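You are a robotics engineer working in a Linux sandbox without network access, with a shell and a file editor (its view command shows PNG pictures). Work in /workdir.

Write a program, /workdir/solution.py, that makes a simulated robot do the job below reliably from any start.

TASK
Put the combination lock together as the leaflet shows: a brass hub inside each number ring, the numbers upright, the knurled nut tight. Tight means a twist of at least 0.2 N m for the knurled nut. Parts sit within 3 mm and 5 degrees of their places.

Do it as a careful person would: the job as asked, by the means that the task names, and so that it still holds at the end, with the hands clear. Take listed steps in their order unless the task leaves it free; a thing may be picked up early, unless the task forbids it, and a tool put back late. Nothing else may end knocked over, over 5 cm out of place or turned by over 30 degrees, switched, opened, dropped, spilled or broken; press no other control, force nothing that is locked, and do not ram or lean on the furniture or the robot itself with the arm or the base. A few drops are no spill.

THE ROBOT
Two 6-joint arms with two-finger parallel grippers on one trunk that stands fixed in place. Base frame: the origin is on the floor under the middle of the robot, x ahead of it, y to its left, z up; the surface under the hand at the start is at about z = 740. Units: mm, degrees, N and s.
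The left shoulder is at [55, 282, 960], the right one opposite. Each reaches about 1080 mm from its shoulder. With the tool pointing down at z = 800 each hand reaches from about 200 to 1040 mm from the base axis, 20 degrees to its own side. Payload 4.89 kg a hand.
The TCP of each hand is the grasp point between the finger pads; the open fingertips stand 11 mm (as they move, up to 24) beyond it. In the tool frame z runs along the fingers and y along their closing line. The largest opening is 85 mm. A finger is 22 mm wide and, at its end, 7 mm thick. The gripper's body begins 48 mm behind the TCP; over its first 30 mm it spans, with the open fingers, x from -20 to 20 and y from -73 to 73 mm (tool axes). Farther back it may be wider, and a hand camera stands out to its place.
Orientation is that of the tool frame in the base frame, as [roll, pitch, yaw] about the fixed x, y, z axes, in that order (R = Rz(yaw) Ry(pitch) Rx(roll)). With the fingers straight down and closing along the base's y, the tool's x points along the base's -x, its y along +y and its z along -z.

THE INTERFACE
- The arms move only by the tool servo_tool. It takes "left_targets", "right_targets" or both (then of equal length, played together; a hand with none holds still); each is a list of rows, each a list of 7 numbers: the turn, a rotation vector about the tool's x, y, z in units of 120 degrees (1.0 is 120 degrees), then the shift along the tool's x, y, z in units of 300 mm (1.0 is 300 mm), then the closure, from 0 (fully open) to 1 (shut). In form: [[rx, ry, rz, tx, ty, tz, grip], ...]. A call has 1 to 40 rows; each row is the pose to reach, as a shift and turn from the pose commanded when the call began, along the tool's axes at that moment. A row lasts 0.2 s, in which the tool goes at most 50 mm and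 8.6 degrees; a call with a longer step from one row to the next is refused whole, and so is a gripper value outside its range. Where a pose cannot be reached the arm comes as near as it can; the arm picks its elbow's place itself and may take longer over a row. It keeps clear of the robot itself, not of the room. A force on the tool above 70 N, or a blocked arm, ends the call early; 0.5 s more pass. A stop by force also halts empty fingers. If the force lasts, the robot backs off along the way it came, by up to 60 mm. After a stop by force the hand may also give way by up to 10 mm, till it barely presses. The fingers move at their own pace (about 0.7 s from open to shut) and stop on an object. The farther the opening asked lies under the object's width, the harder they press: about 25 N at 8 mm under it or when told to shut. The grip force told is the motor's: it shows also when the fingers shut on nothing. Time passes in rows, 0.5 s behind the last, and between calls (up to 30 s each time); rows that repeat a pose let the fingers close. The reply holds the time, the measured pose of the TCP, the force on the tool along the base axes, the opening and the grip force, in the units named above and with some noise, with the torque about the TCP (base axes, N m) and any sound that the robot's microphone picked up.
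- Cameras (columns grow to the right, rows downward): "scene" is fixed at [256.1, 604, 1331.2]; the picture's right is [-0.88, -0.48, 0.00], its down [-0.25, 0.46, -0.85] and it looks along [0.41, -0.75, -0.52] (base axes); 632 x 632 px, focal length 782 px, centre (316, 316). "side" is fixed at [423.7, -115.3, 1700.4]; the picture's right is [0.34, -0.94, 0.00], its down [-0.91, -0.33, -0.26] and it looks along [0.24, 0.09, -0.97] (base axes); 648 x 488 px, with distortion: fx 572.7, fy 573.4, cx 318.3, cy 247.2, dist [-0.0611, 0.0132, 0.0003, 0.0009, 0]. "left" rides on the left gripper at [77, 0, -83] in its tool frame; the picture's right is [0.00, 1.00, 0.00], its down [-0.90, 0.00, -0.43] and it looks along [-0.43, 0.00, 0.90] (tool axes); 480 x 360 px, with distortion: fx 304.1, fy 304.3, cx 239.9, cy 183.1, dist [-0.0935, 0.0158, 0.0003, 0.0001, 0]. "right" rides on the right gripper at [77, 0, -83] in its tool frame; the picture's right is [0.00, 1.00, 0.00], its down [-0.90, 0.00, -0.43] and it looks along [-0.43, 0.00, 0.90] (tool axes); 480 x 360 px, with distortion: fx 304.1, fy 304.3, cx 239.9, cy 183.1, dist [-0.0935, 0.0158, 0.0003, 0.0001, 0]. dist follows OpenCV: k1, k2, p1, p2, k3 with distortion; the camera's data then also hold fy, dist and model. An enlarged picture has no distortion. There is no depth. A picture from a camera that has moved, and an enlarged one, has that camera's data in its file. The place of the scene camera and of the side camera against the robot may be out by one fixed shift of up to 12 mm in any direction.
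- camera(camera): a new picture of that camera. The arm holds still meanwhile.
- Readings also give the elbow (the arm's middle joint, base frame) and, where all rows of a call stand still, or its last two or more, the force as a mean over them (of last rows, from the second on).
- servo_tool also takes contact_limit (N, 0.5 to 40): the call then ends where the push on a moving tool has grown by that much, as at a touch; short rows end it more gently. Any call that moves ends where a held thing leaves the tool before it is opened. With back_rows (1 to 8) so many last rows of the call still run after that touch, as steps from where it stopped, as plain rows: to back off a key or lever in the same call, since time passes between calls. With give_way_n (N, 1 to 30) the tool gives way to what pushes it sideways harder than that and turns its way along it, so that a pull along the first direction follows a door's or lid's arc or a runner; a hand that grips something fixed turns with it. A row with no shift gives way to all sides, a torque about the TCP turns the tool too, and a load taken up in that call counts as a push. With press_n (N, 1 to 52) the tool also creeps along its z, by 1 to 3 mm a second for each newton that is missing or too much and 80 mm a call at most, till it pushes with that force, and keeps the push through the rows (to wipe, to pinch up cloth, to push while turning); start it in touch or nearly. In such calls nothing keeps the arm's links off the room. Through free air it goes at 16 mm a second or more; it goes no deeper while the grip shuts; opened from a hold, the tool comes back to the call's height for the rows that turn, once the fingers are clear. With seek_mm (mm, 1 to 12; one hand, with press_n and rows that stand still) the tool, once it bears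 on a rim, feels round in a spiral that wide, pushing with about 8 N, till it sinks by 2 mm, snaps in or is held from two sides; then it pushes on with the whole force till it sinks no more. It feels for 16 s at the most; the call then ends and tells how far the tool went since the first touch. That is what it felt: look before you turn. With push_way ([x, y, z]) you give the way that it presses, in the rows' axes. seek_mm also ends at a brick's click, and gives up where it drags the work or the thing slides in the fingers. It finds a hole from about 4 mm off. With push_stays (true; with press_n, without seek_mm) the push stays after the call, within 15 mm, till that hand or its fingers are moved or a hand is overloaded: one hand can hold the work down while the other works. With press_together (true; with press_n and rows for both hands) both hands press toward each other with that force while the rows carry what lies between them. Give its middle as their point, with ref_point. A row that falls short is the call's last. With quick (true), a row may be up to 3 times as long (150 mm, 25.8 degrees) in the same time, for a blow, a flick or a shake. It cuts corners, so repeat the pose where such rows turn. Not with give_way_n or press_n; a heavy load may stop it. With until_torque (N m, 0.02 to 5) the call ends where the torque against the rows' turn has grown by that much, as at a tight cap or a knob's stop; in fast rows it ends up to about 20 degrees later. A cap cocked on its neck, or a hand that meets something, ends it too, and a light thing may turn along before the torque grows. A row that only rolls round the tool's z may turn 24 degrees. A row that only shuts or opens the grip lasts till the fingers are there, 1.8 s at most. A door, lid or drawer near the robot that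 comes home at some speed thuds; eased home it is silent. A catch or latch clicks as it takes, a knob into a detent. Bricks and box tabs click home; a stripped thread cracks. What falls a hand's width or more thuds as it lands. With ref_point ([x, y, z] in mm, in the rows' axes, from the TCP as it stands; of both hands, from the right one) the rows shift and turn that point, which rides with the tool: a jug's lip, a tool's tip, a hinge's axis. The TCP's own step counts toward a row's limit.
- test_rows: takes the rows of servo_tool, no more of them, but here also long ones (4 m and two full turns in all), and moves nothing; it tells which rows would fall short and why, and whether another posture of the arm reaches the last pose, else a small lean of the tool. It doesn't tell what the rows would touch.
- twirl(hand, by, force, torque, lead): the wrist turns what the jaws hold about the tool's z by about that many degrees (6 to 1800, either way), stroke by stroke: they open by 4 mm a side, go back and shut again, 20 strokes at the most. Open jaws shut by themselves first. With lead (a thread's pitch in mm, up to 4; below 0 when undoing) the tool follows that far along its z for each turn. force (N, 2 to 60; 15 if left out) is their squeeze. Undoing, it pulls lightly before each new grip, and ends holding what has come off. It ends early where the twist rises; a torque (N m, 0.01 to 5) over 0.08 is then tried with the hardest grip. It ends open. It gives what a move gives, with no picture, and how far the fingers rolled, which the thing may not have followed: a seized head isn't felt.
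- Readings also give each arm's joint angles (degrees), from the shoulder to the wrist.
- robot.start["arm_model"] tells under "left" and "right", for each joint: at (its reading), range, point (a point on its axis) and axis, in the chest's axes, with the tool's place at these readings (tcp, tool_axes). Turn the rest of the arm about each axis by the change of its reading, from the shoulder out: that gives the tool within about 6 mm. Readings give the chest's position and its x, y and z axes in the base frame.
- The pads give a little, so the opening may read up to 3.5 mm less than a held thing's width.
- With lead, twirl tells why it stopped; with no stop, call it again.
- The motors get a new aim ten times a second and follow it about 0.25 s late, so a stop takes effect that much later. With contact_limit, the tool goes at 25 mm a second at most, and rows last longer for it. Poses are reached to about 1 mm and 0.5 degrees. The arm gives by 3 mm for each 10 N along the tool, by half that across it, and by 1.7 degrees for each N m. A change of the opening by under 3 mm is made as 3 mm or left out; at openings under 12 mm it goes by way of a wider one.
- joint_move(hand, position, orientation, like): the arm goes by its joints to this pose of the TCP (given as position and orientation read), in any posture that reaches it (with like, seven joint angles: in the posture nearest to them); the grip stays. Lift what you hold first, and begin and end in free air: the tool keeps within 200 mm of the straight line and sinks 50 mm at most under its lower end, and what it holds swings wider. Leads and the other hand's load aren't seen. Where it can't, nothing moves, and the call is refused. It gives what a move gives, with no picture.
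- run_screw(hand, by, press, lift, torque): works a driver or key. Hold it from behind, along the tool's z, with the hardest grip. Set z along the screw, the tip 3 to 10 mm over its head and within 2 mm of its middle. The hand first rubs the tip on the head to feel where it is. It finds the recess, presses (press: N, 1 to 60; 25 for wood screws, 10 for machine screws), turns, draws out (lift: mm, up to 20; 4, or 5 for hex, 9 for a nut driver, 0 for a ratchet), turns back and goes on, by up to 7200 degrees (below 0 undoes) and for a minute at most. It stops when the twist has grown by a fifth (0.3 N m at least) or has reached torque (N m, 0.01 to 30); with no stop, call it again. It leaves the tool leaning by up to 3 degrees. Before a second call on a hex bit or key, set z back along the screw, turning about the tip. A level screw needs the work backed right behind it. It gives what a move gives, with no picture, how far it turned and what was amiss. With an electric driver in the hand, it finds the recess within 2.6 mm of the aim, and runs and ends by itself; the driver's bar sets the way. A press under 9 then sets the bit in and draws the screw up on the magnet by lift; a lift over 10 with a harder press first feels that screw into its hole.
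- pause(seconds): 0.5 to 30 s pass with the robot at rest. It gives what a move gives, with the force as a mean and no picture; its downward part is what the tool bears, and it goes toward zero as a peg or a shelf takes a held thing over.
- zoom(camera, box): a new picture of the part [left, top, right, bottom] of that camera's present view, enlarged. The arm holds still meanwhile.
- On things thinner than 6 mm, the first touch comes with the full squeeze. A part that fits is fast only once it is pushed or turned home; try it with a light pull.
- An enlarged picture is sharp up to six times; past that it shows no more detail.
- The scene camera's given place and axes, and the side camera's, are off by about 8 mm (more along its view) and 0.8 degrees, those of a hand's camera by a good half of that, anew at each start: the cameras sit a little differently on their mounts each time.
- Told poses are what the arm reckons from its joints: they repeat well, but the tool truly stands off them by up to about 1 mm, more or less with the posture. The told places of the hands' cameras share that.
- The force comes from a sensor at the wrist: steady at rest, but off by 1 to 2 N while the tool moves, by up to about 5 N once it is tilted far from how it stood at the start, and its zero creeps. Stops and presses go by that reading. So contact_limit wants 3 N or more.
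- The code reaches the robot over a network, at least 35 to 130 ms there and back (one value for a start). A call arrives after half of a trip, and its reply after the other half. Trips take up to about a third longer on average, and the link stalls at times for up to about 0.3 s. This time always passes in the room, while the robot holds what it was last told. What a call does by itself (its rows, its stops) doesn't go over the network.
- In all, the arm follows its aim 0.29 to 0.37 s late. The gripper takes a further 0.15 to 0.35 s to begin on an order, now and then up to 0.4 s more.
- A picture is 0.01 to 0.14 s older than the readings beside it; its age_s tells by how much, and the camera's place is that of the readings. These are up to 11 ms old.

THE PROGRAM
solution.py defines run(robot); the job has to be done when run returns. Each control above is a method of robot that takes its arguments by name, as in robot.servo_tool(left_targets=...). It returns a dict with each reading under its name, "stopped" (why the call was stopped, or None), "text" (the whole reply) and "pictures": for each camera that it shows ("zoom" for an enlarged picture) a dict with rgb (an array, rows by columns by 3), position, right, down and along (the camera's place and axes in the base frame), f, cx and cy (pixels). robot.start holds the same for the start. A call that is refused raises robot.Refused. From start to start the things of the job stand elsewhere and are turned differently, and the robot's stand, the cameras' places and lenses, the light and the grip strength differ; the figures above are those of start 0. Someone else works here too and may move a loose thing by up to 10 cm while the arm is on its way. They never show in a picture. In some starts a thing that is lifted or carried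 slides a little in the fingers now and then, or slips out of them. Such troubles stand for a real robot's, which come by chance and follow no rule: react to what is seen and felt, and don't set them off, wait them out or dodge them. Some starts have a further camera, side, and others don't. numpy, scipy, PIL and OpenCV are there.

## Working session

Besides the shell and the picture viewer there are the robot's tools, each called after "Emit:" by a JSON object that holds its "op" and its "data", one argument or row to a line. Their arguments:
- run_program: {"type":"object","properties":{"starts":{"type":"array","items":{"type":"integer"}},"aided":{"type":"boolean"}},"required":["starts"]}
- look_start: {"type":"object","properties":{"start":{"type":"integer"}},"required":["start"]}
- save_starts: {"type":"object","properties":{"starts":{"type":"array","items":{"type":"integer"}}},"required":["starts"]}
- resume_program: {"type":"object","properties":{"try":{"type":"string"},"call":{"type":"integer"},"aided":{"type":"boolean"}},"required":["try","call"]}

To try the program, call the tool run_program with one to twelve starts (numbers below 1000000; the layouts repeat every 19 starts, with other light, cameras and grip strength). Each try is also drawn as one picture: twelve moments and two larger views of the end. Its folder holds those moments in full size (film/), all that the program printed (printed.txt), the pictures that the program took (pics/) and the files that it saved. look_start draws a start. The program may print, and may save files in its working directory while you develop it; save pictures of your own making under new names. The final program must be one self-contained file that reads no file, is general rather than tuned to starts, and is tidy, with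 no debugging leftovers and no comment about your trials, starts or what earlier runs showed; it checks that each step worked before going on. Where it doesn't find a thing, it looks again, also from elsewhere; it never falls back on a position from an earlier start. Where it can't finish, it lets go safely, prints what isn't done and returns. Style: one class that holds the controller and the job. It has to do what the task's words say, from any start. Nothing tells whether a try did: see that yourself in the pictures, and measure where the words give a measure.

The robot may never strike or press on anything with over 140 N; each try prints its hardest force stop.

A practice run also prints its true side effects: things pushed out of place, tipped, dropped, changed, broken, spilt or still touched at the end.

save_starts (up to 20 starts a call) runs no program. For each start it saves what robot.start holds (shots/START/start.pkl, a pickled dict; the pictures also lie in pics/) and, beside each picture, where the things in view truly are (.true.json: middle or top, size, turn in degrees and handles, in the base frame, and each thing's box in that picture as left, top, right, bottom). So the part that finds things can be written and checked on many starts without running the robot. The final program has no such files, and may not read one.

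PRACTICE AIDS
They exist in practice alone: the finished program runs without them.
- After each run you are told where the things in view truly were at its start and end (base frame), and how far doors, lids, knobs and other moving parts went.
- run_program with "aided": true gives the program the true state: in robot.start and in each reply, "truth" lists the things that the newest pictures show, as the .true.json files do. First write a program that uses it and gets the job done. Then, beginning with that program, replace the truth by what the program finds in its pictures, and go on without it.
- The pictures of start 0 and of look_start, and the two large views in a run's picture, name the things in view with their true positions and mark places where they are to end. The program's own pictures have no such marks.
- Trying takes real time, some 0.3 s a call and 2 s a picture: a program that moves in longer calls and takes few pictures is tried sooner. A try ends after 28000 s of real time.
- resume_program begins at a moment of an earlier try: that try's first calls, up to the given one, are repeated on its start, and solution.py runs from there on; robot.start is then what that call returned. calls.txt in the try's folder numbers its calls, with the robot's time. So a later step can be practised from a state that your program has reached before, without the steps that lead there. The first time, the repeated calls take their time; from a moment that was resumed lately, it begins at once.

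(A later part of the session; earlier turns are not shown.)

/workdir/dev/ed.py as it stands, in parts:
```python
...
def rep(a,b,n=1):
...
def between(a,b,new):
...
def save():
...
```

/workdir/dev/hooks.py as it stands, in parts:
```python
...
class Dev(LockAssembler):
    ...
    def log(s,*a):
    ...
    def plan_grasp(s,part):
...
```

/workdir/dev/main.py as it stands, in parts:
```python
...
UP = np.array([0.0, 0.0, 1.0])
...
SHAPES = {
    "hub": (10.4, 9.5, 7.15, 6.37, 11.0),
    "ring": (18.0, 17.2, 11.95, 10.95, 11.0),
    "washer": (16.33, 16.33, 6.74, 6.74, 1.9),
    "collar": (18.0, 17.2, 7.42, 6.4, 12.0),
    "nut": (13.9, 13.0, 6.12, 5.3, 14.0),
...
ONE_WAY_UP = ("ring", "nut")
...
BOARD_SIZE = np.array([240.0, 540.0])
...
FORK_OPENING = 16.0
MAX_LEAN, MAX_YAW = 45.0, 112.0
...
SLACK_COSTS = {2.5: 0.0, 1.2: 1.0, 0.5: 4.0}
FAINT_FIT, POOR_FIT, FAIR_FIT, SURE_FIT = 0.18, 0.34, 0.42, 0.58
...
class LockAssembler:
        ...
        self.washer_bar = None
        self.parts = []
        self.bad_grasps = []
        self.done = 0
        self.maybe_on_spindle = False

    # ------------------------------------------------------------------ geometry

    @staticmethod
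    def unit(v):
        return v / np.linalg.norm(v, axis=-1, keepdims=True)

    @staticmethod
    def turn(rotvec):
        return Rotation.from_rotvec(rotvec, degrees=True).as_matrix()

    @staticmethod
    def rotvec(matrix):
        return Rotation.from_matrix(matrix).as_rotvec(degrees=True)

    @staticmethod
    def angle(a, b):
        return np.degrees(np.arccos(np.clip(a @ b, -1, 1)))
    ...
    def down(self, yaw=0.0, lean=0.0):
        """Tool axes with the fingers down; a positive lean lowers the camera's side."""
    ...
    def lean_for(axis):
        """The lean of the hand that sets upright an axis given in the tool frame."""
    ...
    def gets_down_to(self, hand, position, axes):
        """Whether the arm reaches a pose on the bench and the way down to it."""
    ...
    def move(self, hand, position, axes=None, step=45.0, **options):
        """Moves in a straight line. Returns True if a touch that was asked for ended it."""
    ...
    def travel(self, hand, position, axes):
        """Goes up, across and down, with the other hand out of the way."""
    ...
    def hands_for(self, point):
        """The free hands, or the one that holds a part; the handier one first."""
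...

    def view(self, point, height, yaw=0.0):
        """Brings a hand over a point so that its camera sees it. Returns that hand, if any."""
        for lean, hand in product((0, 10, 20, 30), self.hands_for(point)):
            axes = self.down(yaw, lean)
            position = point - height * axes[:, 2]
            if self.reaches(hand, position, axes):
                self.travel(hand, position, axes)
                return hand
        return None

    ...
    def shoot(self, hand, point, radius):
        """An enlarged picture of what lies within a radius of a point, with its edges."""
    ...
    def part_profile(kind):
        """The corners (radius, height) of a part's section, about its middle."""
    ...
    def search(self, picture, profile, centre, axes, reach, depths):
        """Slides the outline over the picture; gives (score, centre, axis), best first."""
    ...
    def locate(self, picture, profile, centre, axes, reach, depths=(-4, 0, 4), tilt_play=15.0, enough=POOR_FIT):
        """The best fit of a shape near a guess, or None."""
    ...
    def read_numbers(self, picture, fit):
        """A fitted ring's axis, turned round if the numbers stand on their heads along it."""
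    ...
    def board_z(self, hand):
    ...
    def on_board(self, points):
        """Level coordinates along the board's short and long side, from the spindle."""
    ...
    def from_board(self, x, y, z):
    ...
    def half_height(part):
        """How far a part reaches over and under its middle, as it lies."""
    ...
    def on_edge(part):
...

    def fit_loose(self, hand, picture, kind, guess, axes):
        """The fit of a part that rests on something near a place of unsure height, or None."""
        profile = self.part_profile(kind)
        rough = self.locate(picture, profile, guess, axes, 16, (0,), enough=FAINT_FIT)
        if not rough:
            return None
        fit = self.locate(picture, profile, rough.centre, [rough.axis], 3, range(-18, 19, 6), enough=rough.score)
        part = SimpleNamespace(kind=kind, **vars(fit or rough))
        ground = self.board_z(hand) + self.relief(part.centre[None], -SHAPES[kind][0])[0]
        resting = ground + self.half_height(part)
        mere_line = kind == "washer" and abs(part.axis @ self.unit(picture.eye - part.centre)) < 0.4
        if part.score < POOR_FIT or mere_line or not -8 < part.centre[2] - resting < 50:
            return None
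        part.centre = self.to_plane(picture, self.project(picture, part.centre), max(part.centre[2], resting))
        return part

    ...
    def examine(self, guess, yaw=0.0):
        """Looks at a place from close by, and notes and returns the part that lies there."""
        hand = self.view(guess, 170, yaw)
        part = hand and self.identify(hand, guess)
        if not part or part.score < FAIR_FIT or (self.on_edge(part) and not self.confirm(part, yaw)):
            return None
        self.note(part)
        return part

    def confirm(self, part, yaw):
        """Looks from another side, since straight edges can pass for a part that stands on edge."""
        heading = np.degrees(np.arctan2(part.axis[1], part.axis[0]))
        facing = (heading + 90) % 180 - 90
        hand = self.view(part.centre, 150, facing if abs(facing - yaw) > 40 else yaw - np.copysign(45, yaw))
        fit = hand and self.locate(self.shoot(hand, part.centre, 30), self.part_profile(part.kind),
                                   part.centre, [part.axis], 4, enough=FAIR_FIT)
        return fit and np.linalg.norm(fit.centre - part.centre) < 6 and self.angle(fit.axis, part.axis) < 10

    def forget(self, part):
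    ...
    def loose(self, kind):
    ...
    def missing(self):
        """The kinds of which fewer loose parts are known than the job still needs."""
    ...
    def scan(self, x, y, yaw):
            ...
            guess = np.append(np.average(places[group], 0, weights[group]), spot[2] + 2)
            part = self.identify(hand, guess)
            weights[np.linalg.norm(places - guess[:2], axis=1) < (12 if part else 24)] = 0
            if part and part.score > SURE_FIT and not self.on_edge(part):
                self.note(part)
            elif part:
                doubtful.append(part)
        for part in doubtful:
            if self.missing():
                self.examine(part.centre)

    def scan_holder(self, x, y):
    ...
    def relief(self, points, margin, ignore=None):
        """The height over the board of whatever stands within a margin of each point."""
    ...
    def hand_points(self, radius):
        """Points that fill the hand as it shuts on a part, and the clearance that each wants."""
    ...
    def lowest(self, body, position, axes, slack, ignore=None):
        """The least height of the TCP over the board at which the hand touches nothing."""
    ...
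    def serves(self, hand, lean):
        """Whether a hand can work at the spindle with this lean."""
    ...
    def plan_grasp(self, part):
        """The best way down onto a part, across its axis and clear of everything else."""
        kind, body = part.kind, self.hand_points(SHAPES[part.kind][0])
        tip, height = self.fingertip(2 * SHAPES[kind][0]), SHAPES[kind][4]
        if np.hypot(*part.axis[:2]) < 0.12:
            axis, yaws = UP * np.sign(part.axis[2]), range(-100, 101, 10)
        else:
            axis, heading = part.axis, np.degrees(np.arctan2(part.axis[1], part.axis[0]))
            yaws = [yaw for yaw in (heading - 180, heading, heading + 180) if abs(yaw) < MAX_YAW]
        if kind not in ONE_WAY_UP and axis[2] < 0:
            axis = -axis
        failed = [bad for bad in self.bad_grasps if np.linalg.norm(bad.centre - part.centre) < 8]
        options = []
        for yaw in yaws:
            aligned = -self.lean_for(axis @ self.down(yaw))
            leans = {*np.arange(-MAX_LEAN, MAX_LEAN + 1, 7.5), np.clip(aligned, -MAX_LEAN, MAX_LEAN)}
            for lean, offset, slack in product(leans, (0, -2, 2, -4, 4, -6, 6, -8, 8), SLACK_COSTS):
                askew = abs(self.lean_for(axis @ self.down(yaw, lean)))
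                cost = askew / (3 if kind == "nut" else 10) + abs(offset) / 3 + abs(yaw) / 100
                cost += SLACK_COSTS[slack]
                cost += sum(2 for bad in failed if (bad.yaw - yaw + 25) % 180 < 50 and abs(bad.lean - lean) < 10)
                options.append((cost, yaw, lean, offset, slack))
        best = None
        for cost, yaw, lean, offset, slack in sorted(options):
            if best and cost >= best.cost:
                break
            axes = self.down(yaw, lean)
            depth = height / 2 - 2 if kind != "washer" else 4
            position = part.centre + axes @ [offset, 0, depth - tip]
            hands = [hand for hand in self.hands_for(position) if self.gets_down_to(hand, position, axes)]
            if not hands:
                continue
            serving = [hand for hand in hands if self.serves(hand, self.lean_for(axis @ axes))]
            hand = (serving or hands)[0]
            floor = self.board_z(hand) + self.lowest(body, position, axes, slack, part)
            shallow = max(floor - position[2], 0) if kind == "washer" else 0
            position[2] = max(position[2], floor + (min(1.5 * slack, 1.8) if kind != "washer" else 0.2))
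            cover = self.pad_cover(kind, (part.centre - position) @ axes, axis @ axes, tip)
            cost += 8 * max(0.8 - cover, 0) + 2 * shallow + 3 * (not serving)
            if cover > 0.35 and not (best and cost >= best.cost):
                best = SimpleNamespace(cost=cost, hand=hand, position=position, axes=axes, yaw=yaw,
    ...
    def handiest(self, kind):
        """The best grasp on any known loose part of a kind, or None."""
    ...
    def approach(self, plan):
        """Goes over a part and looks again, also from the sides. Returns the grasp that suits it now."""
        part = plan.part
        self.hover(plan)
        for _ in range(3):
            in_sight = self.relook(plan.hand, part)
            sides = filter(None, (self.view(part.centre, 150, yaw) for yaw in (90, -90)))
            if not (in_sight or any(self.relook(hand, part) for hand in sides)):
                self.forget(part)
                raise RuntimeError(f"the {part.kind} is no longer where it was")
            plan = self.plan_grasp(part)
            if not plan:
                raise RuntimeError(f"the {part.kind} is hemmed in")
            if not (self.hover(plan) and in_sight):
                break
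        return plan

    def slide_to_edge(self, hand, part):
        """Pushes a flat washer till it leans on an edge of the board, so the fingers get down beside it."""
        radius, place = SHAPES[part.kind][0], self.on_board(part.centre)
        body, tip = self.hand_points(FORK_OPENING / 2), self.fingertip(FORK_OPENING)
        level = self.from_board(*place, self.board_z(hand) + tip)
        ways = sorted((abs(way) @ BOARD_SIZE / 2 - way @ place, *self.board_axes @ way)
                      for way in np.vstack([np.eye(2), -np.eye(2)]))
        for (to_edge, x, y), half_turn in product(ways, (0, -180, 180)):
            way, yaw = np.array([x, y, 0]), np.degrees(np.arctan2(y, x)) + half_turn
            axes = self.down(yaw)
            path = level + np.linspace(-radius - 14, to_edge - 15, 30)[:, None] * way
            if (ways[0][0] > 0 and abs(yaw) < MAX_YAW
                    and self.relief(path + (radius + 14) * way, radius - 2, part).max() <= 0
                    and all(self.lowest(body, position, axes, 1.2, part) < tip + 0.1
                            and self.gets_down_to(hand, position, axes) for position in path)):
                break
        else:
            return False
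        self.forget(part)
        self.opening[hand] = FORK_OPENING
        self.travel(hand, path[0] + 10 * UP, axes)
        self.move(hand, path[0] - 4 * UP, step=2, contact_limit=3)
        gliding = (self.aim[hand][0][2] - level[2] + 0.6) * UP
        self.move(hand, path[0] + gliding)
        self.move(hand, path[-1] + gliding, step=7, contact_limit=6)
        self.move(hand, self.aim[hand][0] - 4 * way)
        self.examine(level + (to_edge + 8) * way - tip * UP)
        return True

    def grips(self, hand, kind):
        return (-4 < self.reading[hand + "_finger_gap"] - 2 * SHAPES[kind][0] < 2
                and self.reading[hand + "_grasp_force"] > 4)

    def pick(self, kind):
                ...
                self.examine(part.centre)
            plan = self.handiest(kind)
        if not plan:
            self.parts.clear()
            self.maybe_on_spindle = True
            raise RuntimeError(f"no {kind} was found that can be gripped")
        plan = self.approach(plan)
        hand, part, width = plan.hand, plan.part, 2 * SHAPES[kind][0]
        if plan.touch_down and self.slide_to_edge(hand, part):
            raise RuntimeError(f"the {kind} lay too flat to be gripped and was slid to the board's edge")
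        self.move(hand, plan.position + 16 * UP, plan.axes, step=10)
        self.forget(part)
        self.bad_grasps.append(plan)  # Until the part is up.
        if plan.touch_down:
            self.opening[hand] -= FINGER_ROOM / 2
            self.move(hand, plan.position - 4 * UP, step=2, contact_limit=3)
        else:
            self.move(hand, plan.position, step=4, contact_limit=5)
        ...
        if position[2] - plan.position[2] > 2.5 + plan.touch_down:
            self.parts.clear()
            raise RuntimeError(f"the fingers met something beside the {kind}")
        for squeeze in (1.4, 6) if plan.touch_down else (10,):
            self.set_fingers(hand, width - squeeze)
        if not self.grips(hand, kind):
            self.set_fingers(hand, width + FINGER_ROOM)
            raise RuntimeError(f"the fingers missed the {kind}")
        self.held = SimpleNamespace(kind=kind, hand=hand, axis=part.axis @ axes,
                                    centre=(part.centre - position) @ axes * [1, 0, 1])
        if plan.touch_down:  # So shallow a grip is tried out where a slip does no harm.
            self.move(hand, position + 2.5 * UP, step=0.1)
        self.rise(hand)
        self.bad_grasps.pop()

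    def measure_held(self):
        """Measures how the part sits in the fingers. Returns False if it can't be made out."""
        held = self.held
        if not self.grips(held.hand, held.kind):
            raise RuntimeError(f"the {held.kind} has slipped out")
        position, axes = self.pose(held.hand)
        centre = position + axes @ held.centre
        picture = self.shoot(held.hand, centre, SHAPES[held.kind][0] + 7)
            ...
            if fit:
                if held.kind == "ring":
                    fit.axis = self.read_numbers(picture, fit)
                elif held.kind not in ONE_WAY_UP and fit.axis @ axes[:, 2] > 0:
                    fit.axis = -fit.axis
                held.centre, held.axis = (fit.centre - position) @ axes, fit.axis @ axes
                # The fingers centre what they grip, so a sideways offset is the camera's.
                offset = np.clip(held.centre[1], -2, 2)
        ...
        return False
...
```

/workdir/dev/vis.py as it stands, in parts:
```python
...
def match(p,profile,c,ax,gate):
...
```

View /tmp/m.png

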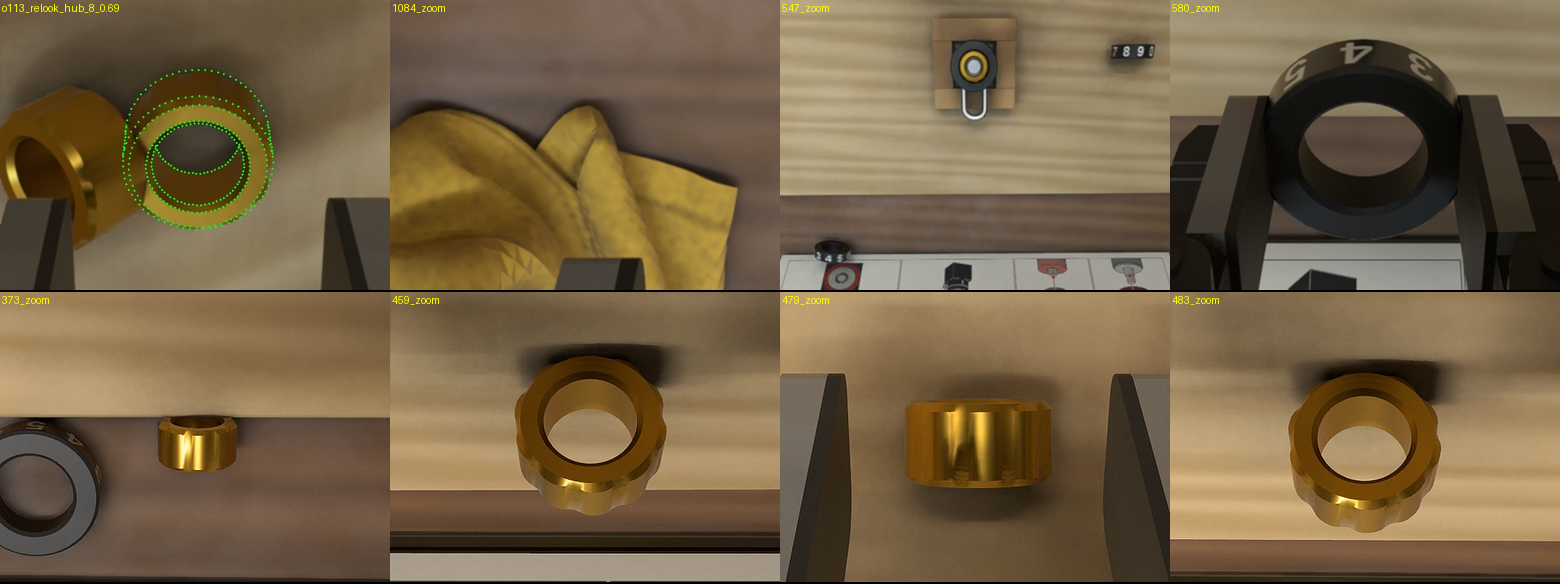

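```bash
cd /workdir; cat > dev/rec.py <<'E'
import sys,re,glob
for d in sorted(sum([glob.glob(f'/workdir/runs/{a}*') for a in sys.argv[1:]],[])):
    L=open(d+'/log.txt').read().split('\n'); steps={}; cur=None
    for l in L:
        m=re.match(r'\[(\d+)\|(\d+)s\|\d+\] (.*)',l)
        if not m: continue
        t=int(m[2]); x=m[3]
        k=re.match(r'==== STEP (\d+) (\w+)',x)
        if k:
            cur=steps.setdefault(int(k[1]),dict(kind=k[2],t0=t,ev=[]))
        if cur is None: continue
        cur['t1']=t
        if x.startswith('result False'): cur['ev'].append('L')
        elif x.startswith('EXC') and 'injected' not in x: cur['ev'].append(re.sub(r"EXC RuntimeError\(.(the |stopped in row )?","",x)[:22])
        elif x.startswith('CONFIRM') and x.endswith('True'): cur['ev'].append('E')
    print(d.split('/')[-1],L[-2][:22],'; '.join(f"{i}{s['kind'][0]} {s['t1']-s['t0']}s {','.join(s['ev'])}" for i,s in steps.items() if s['ev'] or s['t1']-s['t0']>130))
E
python dev/rec.py 023 | cut -c1-520; echo; awk '/STEP 6/{f=1} /STEP 7/{f=0} f' runs/023_start1/log.txt | grep -E 'FAULT|EXC|plan |CONFIRM hub|ID (examine|identify) hub' | cut -c1-140 | head -24
```

```text
023_start1 [865|2089s|2759] resul 3r 71s 3 (left hand): the hel; 6h 616s E,E,no hub was found that ,E,E,L,E,L,E,L,L; 10n 768s 4 (right hand): the he,L,nut only spun round an,L,L,E,L
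023_start12 [681|1478s|1731] resul 1r 74s E; 2h 107s E; 3r 107s E,L; 5r 115s E,L; 7r 186s ring is hemmed in') ,E,no ring was found that,E,E,L; 8w 111s washer is no longer wh,washer lay too flat to; 10n 246s 
023_start16 [652|1544s|2100] resul 0h 146s ; 8w 116s washer lay too flat to; 10n 674s 7 (right hand): the he,L,nut only spun round an,L,L,E,L
023_start17 [542|1115s|1340] resul 0h 169s E,hub is no longer where; 7r 137s E,L,L; 10n 214s 
023_start3 [1060|2634s|3159] EXC  0h 143s ; 2h 75s hub is no longer where; 3r 107s E,L; 4h 463s fingers met something ,E,fingers met something ,E,fingers met something ,E,fingers met something ,E; 5r 133s E,L; 6h 1570s E,no hub was found that ,E,no hub was found that ,E,no hub was found that 
023_start5 [527|1125s|1426] resul 0h 133s ; 1r 88s ring is no longer wher; 10n 275s E,L
023_start6 [480|944s|1127] result 3r 67s 7 (left hand): the hel; 10n 248s 6 (left hand): the hel
023_start9 [665|1250s|1395] resul 2h 68s E; 4h 114s E,L; 6h 684s E,E,no hub was found that ,E,E,E,L,E,L,E,L,E,L,E,L,E,L,E,L,E,L,E,L,E,L,E,L,E,L,E,L,E,L

[304|536s|655] plan hub [678.49   1.96 756.46] left cost 0.2 yaw -10 lean -0 in hand [ 0.    0.   20.34] 0.1s
[307|540s|658] plan hub [679.01   1.46 755.41] left cost 0.2 yaw -10 lean -0 in hand [ 0.    0.   20.34] 0.1s
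[312|548s|666] FAULT toss hub [678.59   1.3  896.12]
[314|551s|668] EXC RuntimeError('injected') 
[318|554s|674] ID identify hub z99 [673.43  -1.58 759.15] d [-1.25  3.13  7.52] tilt [  4.68 -85.31] score 0.51 1 0s left
[330|583s|719] ID identify hub z106 [675.7   -3.72 758.4 ] d [-1.3  -2.23  6.78] tilt [  4.12 -85.88] score 0.45 1 0s right
[364|684s|872] ID identify hub z124 [ 590.9  -439.07  765.99] d [ -0.28 -14.66  14.37] tilt [-51.49  38.41] score 0.37 1 0s right
[397|802s|1086] ID identify hub z149 [673.33  -2.35 759.14] d [-1.08  1.19  7.52] tilt [  4.32 -85.67] score 0.64 1 0s left
[411|842s|1144] ID identify hub z157 [677.05  -3.01 758.4 ] d [-0.51 -3.26  6.77] tilt [-3.68 86.32] score 0.53 1 0s right
[415|860s|1170] ID examine hub z160 [675.87  -3.5  758.4 ] d [-1.18 -0.49  0.  ] tilt [  4.14 -85.86] score 0.50 1 0s right
[418|869s|1175] CONFIRM hub [675.87  -3.5  758.4 ] True
[418|869s|1175] plan hub [675.87  -3.5  758.4 ] NONE
[421|875s|1183] ID examine hub z162 [675.51  -3.39 758.39] d [-0.36  0.11 -0.  ] tilt [  4.08 -85.92] score 0.55 1 0s right
[424|884s|1190] CONFIRM hub [675.51  -3.39 758.39] True
[424|884s|1190] plan hub [675.51  -3.39 758.39] NONE
[424|884s|1190] EXC RuntimeError('no hub was found that can be gripped') 
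[439|909s|1225] ID identify hub z172 [673.6   -1.83 759.16] d [-1.43  3.6   7.53] tilt [  4.63 -85.35] score 0.52 1 0s left
[441|916s|1234] ID examine hub z173 [674.26  -2.07 759.16] d [ 0.66 -0.24  0.01] tilt [  4.19 -85.79] score 0.43 1 0s left
[444|925s|1239] CONFIRM hub [674.26  -2.07 759.16] True
[458|956s|1282] plan hub [674.26  -2.07 759.16] right cost 26.3 yaw -86 lean 37 in hand [-5.06  0.   24.17] 0.8s
[461|967s|1288] plan hub [673.85  -1.79 758.9 ] right cost 18.3 yaw -86 lean 30 in hand [-6.36 -0.   23.18] 0.8s
[465|973s|1292] plan hub [674.    -1.66 758.85] right cost 18.3 yaw -86 lean 30 in hand [-6.34  0.   23.22] 0.7s
[478|1001s|1324] ID examine hub z186 [672.28 101.89 759.15] d [2.66 1.64 4.26] tilt [87.7   2.28] score 0.56 1 0s left
[481|1010s|1329] CONFIRM hub [672.28 101.89 759.15] True
```

```bash
cd /workdir; awk '/^\[318\|/{f=1} /^\[420\|/{f=0} f' runs/023_start1/log.txt | grep -E 'ID ' | grep -E '\[6[67]' | cut -c1-130; grep -h 'ID examine hub' runs/02[3]*/log.txt runs/01[5-9]*/log.txt 2>/dev/null | python -c "
import sys,re,numpy as np
v=[]
for l in sys.stdin:
    m=re.search(r'tilt \[(.*?)\] score (\S+)',l); t=np.radians(np.array(m[1].split(),float)); v.append((np.hypot(*np.sin(t))>0.85,float(m[2])))
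v=np.array(v); print(np.histogram(v[v[:,0]>0,1],np.arange(.34,.72,.04)))"; ls runs/023_start1/pics/*zoom.png | sed 's/.*\///' | sort -n | sed -n '100p;107p;150p;160p;173p' | tr '\n' ' ' > /tmp/l; cd runs/023_start1/pics; python /workdir/dev/mont.py 5 310 $(cat /tmp/l)
```

```text
[318|554s|674] ID identify hub z99 [673.43  -1.58 759.15] d [-1.25  3.13  7.52] tilt [  4.68 -85.31] score 0.51 1 0s left
[320|560s|686] ID none examine z100 [673.43  -1.58 759.15]
[330|583s|719] ID identify hub z106 [675.7   -3.72 758.4 ] d [-1.3  -2.23  6.78] tilt [  4.12 -85.88] score 0.45 1 0s right
[332|589s|735] ID none examine z107 [675.7   -3.72 758.4 ]
[335|597s|749] ID none identify z109 [676.58  -4.4  751.62]
[397|802s|1086] ID identify hub z149 [673.33  -2.35 759.14] d [-1.08  1.19  7.52] tilt [  4.32 -85.67] score 0.64 1 0s left
[400|815s|1110] ID none examine z151 [673.33  -2.35 759.14]
[411|842s|1144] ID identify hub z157 [677.05  -3.01 758.4 ] d [-0.51 -3.26  6.77] tilt [-3.68 86.32] score 0.53 1 0s right
[415|860s|1170] ID examine hub z160 [675.87  -3.5  758.4 ] d [-1.18 -0.49  0.  ] tilt [  4.14 -85.86] score 0.50 1 0s right
[421|875s|1183] ID examine hub z162 [675.51  -3.39 758.39] d [-0.36  0.11 -0.  ] tilt [  4.08 -85.92] score 0.55 1 0s right
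[439|909s|1225] ID identify hub z172 [673.6   -1.83 759.16] d [-1.43  3.6   7.53] tilt [  4.63 -85.35] score 0.52 1 0s left
[441|916s|1234] ID examine hub z173 [674.26  -2.07 759.16] d [ 0.66 -0.24  0.01] tilt [  4.19 -85.79] score 0.43 1 0s left
[478|1001s|1324] ID examine hub z186 [672.28 101.89 759.15] d [2.66 1.64 4.26] tilt [87.7   2.28] score 0.56 1 0s left
(array([15, 51, 24, 27, 30, 25, 17, 26,  1]), array([0.34, 0.38, 0.42, 0.46, 0.5 , 0.54, 0.58, 0.62, 0.66, 0.7 ]))
```

View /tmp/m.png

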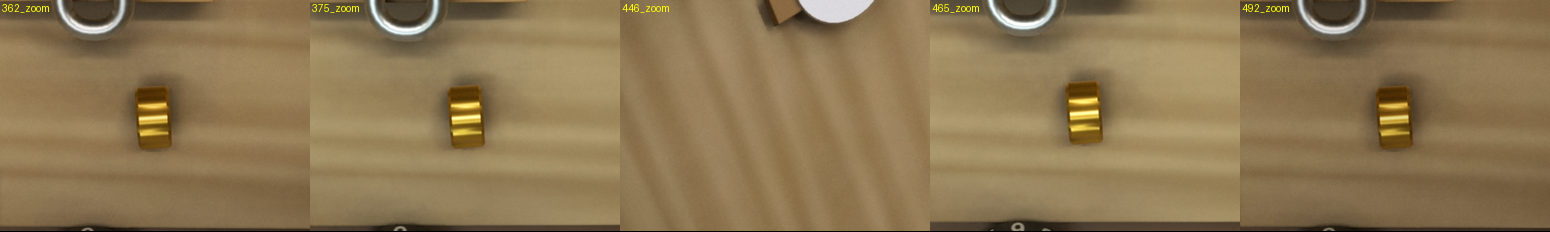

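```bash
cd /workdir; cat dev/ed.py; cat > /tmp/e1.py <<'E'
import sys; sys.path.insert(0,'/workdir/dev'); from ed import *
rep('''    @staticmethod
    def fingertip(opening):''','''    @staticmethod
    def top_in_hand(kind, axis):
        """A part's upward axis in the tool frame: toward the palm, if either way up will do."""
        return -axis if kind not in ONE_WAY_UP and axis[2] > 0 else axis

    @staticmethod
    def fingertip(opening):''')
rep('''    def view(self, point, height, yaw=0.0):''','''    def view(self, point, height, yaw=0.0, least_lean=0):''')
rep('''product((0, 10, 20, 30), self.hands_for(point))''','''product(range(least_lean, 31, 10), self.hands_for(point))''')
rep('''    def fit_loose(self, hand, picture, kind, guess, axes):''','''    def facing(self, part):
        """The yaw from which a hand's camera sees a face of the part."""
        heading = np.degrees(np.arctan2(part.axis[1], part.axis[0]))
        return (heading + 90) % 180 - 90 if self.on_edge(part) else 0.0

    def fit_loose(self, hand, picture, kind, guess, axes):''')
rep('''        if not part or part.score < FAIR_FIT or (self.on_edge(part) and not self.confirm(part, yaw)):
            return None''','''        if not part or not (self.confirm(part, yaw) if self.on_edge(part) else part.score > FAIR_FIT):
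            return None''')
rep('''        """Looks from another side, since straight edges can pass for a part that stands on edge."""
        heading = np.degrees(np.arctan2(part.axis[1], part.axis[0]))
        facing = (heading + 90) % 180 - 90
        hand = self.view(part.centre, 150, facing if abs(facing - yaw) > 40 else yaw - np.copysign(45, yaw))
        fit = hand and self.locate(self.shoot(hand, part.centre, 30), self.part_profile(part.kind),
                                   part.centre, [part.axis], 4, enough=FAIR_FIT)
''','''        """Looks aslant from another side, since straight edges can pass for a part that stands on edge."""
        facing = self.facing(part)
        hand = self.view(part.centre, 170, facing if abs(facing - yaw) > 30 else yaw - np.copysign(35, yaw), 20)
        fit = hand and self.locate(self.shoot(hand, part.centre, 30), self.part_profile(part.kind),
                                   part.centre, [part.axis], 6, enough=FAIR_FIT)
''')
rep('''            if self.missing():
                self.examine(part.centre)
''','''            if self.missing():
                self.examine(part.centre, self.facing(part))
''')
rep('''        if kind not in ONE_WAY_UP and axis[2] < 0:
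            axis = -axis
        failed =''','''
        def lean_left(yaw, lean):
            return self.lean_for(self.top_in_hand(kind, axis @ self.down(yaw, lean)))

        failed =''')
rep('''            aligned = -self.lean_for(axis @ self.down(yaw))
            leans = {*np.arange(-MAX_LEAN, MAX_LEAN + 1, 7.5), np.clip(aligned, -MAX_LEAN, MAX_LEAN)}
            for lean, offset, slack in product(leans, (0, -2, 2, -4, 4, -6, 6, -8, 8), SLACK_COSTS):
                askew = abs(self.lean_for(axis @ self.down(yaw, lean)))
                cost = askew / (3 if kind == "nut" else 10) + abs(offset) / 3 + abs(yaw) / 100
                cost += SLACK_COSTS[slack]
                cost += sum(2 for bad in failed if (bad.yaw - yaw + 25) % 180 < 50 and abs(bad.lean - lean) < 10)
                options.append((cost, yaw, lean, offset, slack))
''','''            for lean in {*np.arange(-MAX_LEAN, MAX_LEAN + 1, 7.5), np.clip(-lean_left(yaw, 0), -MAX_LEAN, MAX_LEAN)}:
                cost = abs(lean_left(yaw, lean)) / (3 if kind == "nut" else 10) + (abs(yaw) - lean) / 100
                cost += sum(2 for bad in failed if (bad.yaw - yaw + 25) % 180 < 50 and abs(bad.lean - lean) < 10)
                options += [(cost + abs(offset) / 3 + SLACK_COSTS[slack], yaw, lean, offset, slack)
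                            for offset, slack in product(range(-8, 9, 2), SLACK_COSTS)]
''')
rep('''self.serves(hand, self.lean_for(axis @ axes))]''','''self.serves(hand, lean_left(yaw, lean))]''')
rep('''            sides = filter(None, (self.view(part.centre, 150, yaw) for yaw in (90, -90)))
''','''            yaws = [self.facing(part)] if self.on_edge(part) else [90, -90]
            sides = filter(None, (self.view(part.centre, 150, yaw) for yaw in yaws))
''')
between('''    def slide_to_edge(self, hand, part):''','''    def grips(self, hand, kind):''','''    def plan_push(self, part, way, distance, opening):
        """The hand, its axes and its path to push a part along the bench, or None.

        Parted fingers push with the fork between them, shut ones with a finger's flat back.
        """
        radius, heading = SHAPES[part.kind][0], np.degrees(np.arctan2(way[1], way[0]))
        body, tip = self.hand_points(opening / 2), self.fingertip(opening)
        track = part.centre + np.linspace(18, max(distance, 18), 20)[:, None] * way
        line = part.centre + np.linspace(-radius - 14, distance - radius - 7, 30)[:, None] * way
        yaws, asides = ((0, -180, 180), (0,)) if opening else ((-90, 90), (0, -9, 9))
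        for yaw, aside, hand in product(np.add(heading, yaws), asides, self.hands_for(part.centre)):
            axes, path = self.down(yaw), line + aside * np.cross(UP, way)
            floor = self.lowest(body, path[0], axes, 1.0, part)
            path[:, 2] = self.board_z(hand) + floor
            if (abs(yaw) < MAX_YAW and abs(path[0, 2] - tip - part.centre[2] + self.half_height(part)) < 4.5
                    and self.relief(track, radius - 4, part).max() < floor - tip + 0.1
                    and all(self.lowest(body, position, axes, 1.0, part) < floor + 0.1
                            and self.gets_down_to(hand, position, axes) for position in path)):
                return hand, axes, path
        return None

    def push(self, part, way, distance, opening=0.0):
        """Pushes a part with the fingertips and finds it again. Returns False if they have no room."""
        plan = self.plan_push(part, way, distance, opening)
        if not plan:
            return False
        hand, axes, path = plan
        self.forget(part)
        self.opening[hand] = opening
        self.travel(hand, path[0] + 10 * UP, axes)
        self.move(hand, path[0] - 4 * UP, step=2, contact_limit=3)
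        path[:, 2] = self.aim[hand][0][2] + 0.6
        self.move(hand, path[0])
        self.move(hand, path[-1], step=7, contact_limit=6)
        self.move(hand, self.aim[hand][0] - 4 * way)
        self.examine(part.centre + distance * way)
        return True

    def slide_to_edge(self, part):
        """Pushes a flat washer till it leans on an edge of the board, so the fingers get down beside it."""
        place = self.on_board(part.centre)
        ways = sorted((abs(way) @ BOARD_SIZE / 2 - way @ place, *self.board_axes @ way, 0)
                      for way in np.vstack([np.eye(2), -np.eye(2)]))
        return ways[0][0] > 0 and any(self.push(part, np.array(way), to_edge + 8, FORK_OPENING)
                                      for to_edge, *way in ways)

    def push_clear(self, part):
        """Pushes a part that is hemmed in to a place with room round it, on the board if it can."""
        options = []
        for distance, heading in product((45, 70, 95), np.radians(np.arange(0, 360, 30))):
            way = np.append(self.board_axes @ [np.cos(heading), np.sin(heading)], 0)
            goal = part.centre[None] + distance * way
            if self.relief(goal, SHAPES[part.kind][0] + 22, part)[0] <= 0:
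                options.append((self.relief(goal, -20, part)[0] < 0, distance, *way))
        return any(self.push(part, np.array(way), distance) for _, distance, *way in sorted(options))

''')
rep('''                self.forget(part)
                self.examine(part.centre)
            plan = self.handiest(kind)
        if not plan:
            self.parts.clear()''','''                self.forget(part)
                self.examine(part.centre, self.facing(part))
            plan = self.handiest(kind)
        if not plan and any(map(self.push_clear, self.loose(kind))):
            raise RuntimeError(f"the {kind} was hemmed in and was pushed clear")
        if not plan:
            self.parts.clear()''')
rep('''self.slide_to_edge(hand, part):
            raise''','''self.slide_to_edge(part):
            raise''')
rep('''hand=hand, axis=part.axis @ axes,''','''hand=hand, axis=self.top_in_hand(kind, part.axis @ axes),''')
rep('''                if held.kind == "ring":
                    fit.axis = self.read_numbers(picture, fit)
                elif held.kind not in ONE_WAY_UP and fit.axis @ axes[:, 2] > 0:
                    fit.axis = -fit.axis
                held.centre, held.axis = (fit.centre - position) @ axes, fit.axis @ axes
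''','''                axis = self.read_numbers(picture, fit) if held.kind == "ring" else fit.axis
                held.centre, held.axis = (fit.centre - position) @ axes, self.top_in_hand(held.kind, axis @ axes)
''')
save()
E
python /tmp/e1.py; diff dev/main_v4.py dev/main.py | grep -c '^[<>]'; awk 'length>118' dev/main.py; grep -n "def plan_push" -B3 dev/main.py; grep -n "def grips" -B3 dev/main.py
```

```text
P='/workdir/dev/main.py'
s=open(P).read()
def rep(a,b,n=1):
    global s
    assert s.count(a)==n,(s.count(a),a)
    s=s.replace(a,b)
def between(a,b,new):
    global s
    i=s.index(a); j=s.index(b,i) if b else len(s)
    s=s[:i]+new+s[j:]
def save():
    import ast; ast.parse(s); open(P,'w').write(s)
133
856-                break
857-        return plan
858-
859:    def plan_push(self, part, way, distance, opening):
912-                options.append((self.relief(goal, -20, part)[0] < 0, distance, *way))
913-        return any(self.push(part, np.array(way), distance) for _, distance, *way in sorted(options))
914-
915:    def grips(self, hand, kind):
```

```bash
cd /workdir; cat > /tmp/t1.py <<'E'
import sys,glob,pickle,time,numpy as np
sys.path.insert(0,'/workdir/dev'); from main import *
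np.set_printoptions(precision=1,suppress=True)
class T(LockAssembler):
    def push(s,part,way,distance,opening=0.0):
        p=s.plan_push(part,way,distance,opening)
        if p: print('   push',p[0],'way',way,'dist',distance,'yaw',np.degrees(np.arctan2(-p[1][0,1],p[1][1,1])).round(),'from',s.on_board(p[2][0]),p[2][0][2].round(1),'to',s.on_board(p[2][-1]))
        return bool(p)
def load(d):
    f=sorted(glob.glob(f'/workdir/runs/{d}/state*.pkl'),key=lambda f:int(f.split('state')[-1][:-4]))[-1]
    s=T.__new__(T); vars(s).update(pickle.load(open(f,'rb'))); s.held=None; return s
def mk(s,kind,x,y,axis):
    p=SimpleNamespace(kind=kind,axis=s.unit(np.array(axis,float)),centre=s.from_board(x,y,0),score=1); p.centre[2]=s.board_z('left')+s.half_height(p); return p
s=load('019_start8'); s.parts=[]
for kind,x,y,axis in [('washer',53,-8,UP),('hub',67,25,[.68,-.73,0]),('hub',74,18,[.07,-1,0]),('hub',48,22,UP),('hub',43,-25,[1,0,0]),('ring',55,0,UP),('ring',44,-34,[1,0,0]),('ring',0,44,[0,1,0]),('collar',-44,0,[1,0,0]),('hub',0,48,[1,0,0]),('washer',0,54,UP),('washer',-54,0,UP)]:
    p=mk(s,kind,x,y,axis); s.parts=[p]; t=time.time(); g=s.plan_grasp(p); t1=time.time()
    print(kind,x,y,axis,'grasp',g and (round(g.cost,1),round(g.yaw),g.lean,g.touch_down),f'{t1-t:.1f}s')
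    if not g: print('   clear',s.push_clear(p),f'{time.time()-t1:.1f}s')
    elif g.touch_down: print('   slide',s.slide_to_edge(p),f'{time.time()-t1:.1f}s')
E
python /tmp/t1.py
```

```text
washer 53 -8 [0. 0. 1.] grasp (np.float64(13.6), -10, np.float64(-7.5), np.True_) 7.9s
   slide False 0.0s
hub 67 25 [0.68, -0.73, 0] grasp None 0.4s
   clear False 0.3s
hub 74 18 [0.07, -1, 0] grasp (np.float64(18.0), -86, np.float64(22.5), False) 0.8s
hub 48 22 [0. 0. 1.] grasp None 8.0s
   clear False 0.2s
hub 43 -25 [1, 0, 0] grasp None 0.3s
   clear False 0.2s
ring 55 0 [0. 0. 1.] grasp (np.float64(2.7), -10, np.float64(-7.5), False) 0.7s
ring 44 -34 [1, 0, 0] grasp None 0.3s
   clear False 0.2s
ring 0 44 [0, 1, 0] grasp (np.float64(12.5), -90, np.float64(45.0), False) 0.4s
collar -44 0 [1, 0, 0] grasp (np.float64(11.6), 0, np.float64(45.0), False) 0.3s
hub 0 48 [1, 0, 0] grasp None 0.4s
   clear False 0.2s
washer 0 54 [0. 0. 1.] grasp None 8.6s
   clear False 0.2s
washer -54 0 [0. 0. 1.] grasp (np.float64(8.8), 10, np.float64(7.5), np.True_) 7.2s
   slide False 0.0s
```

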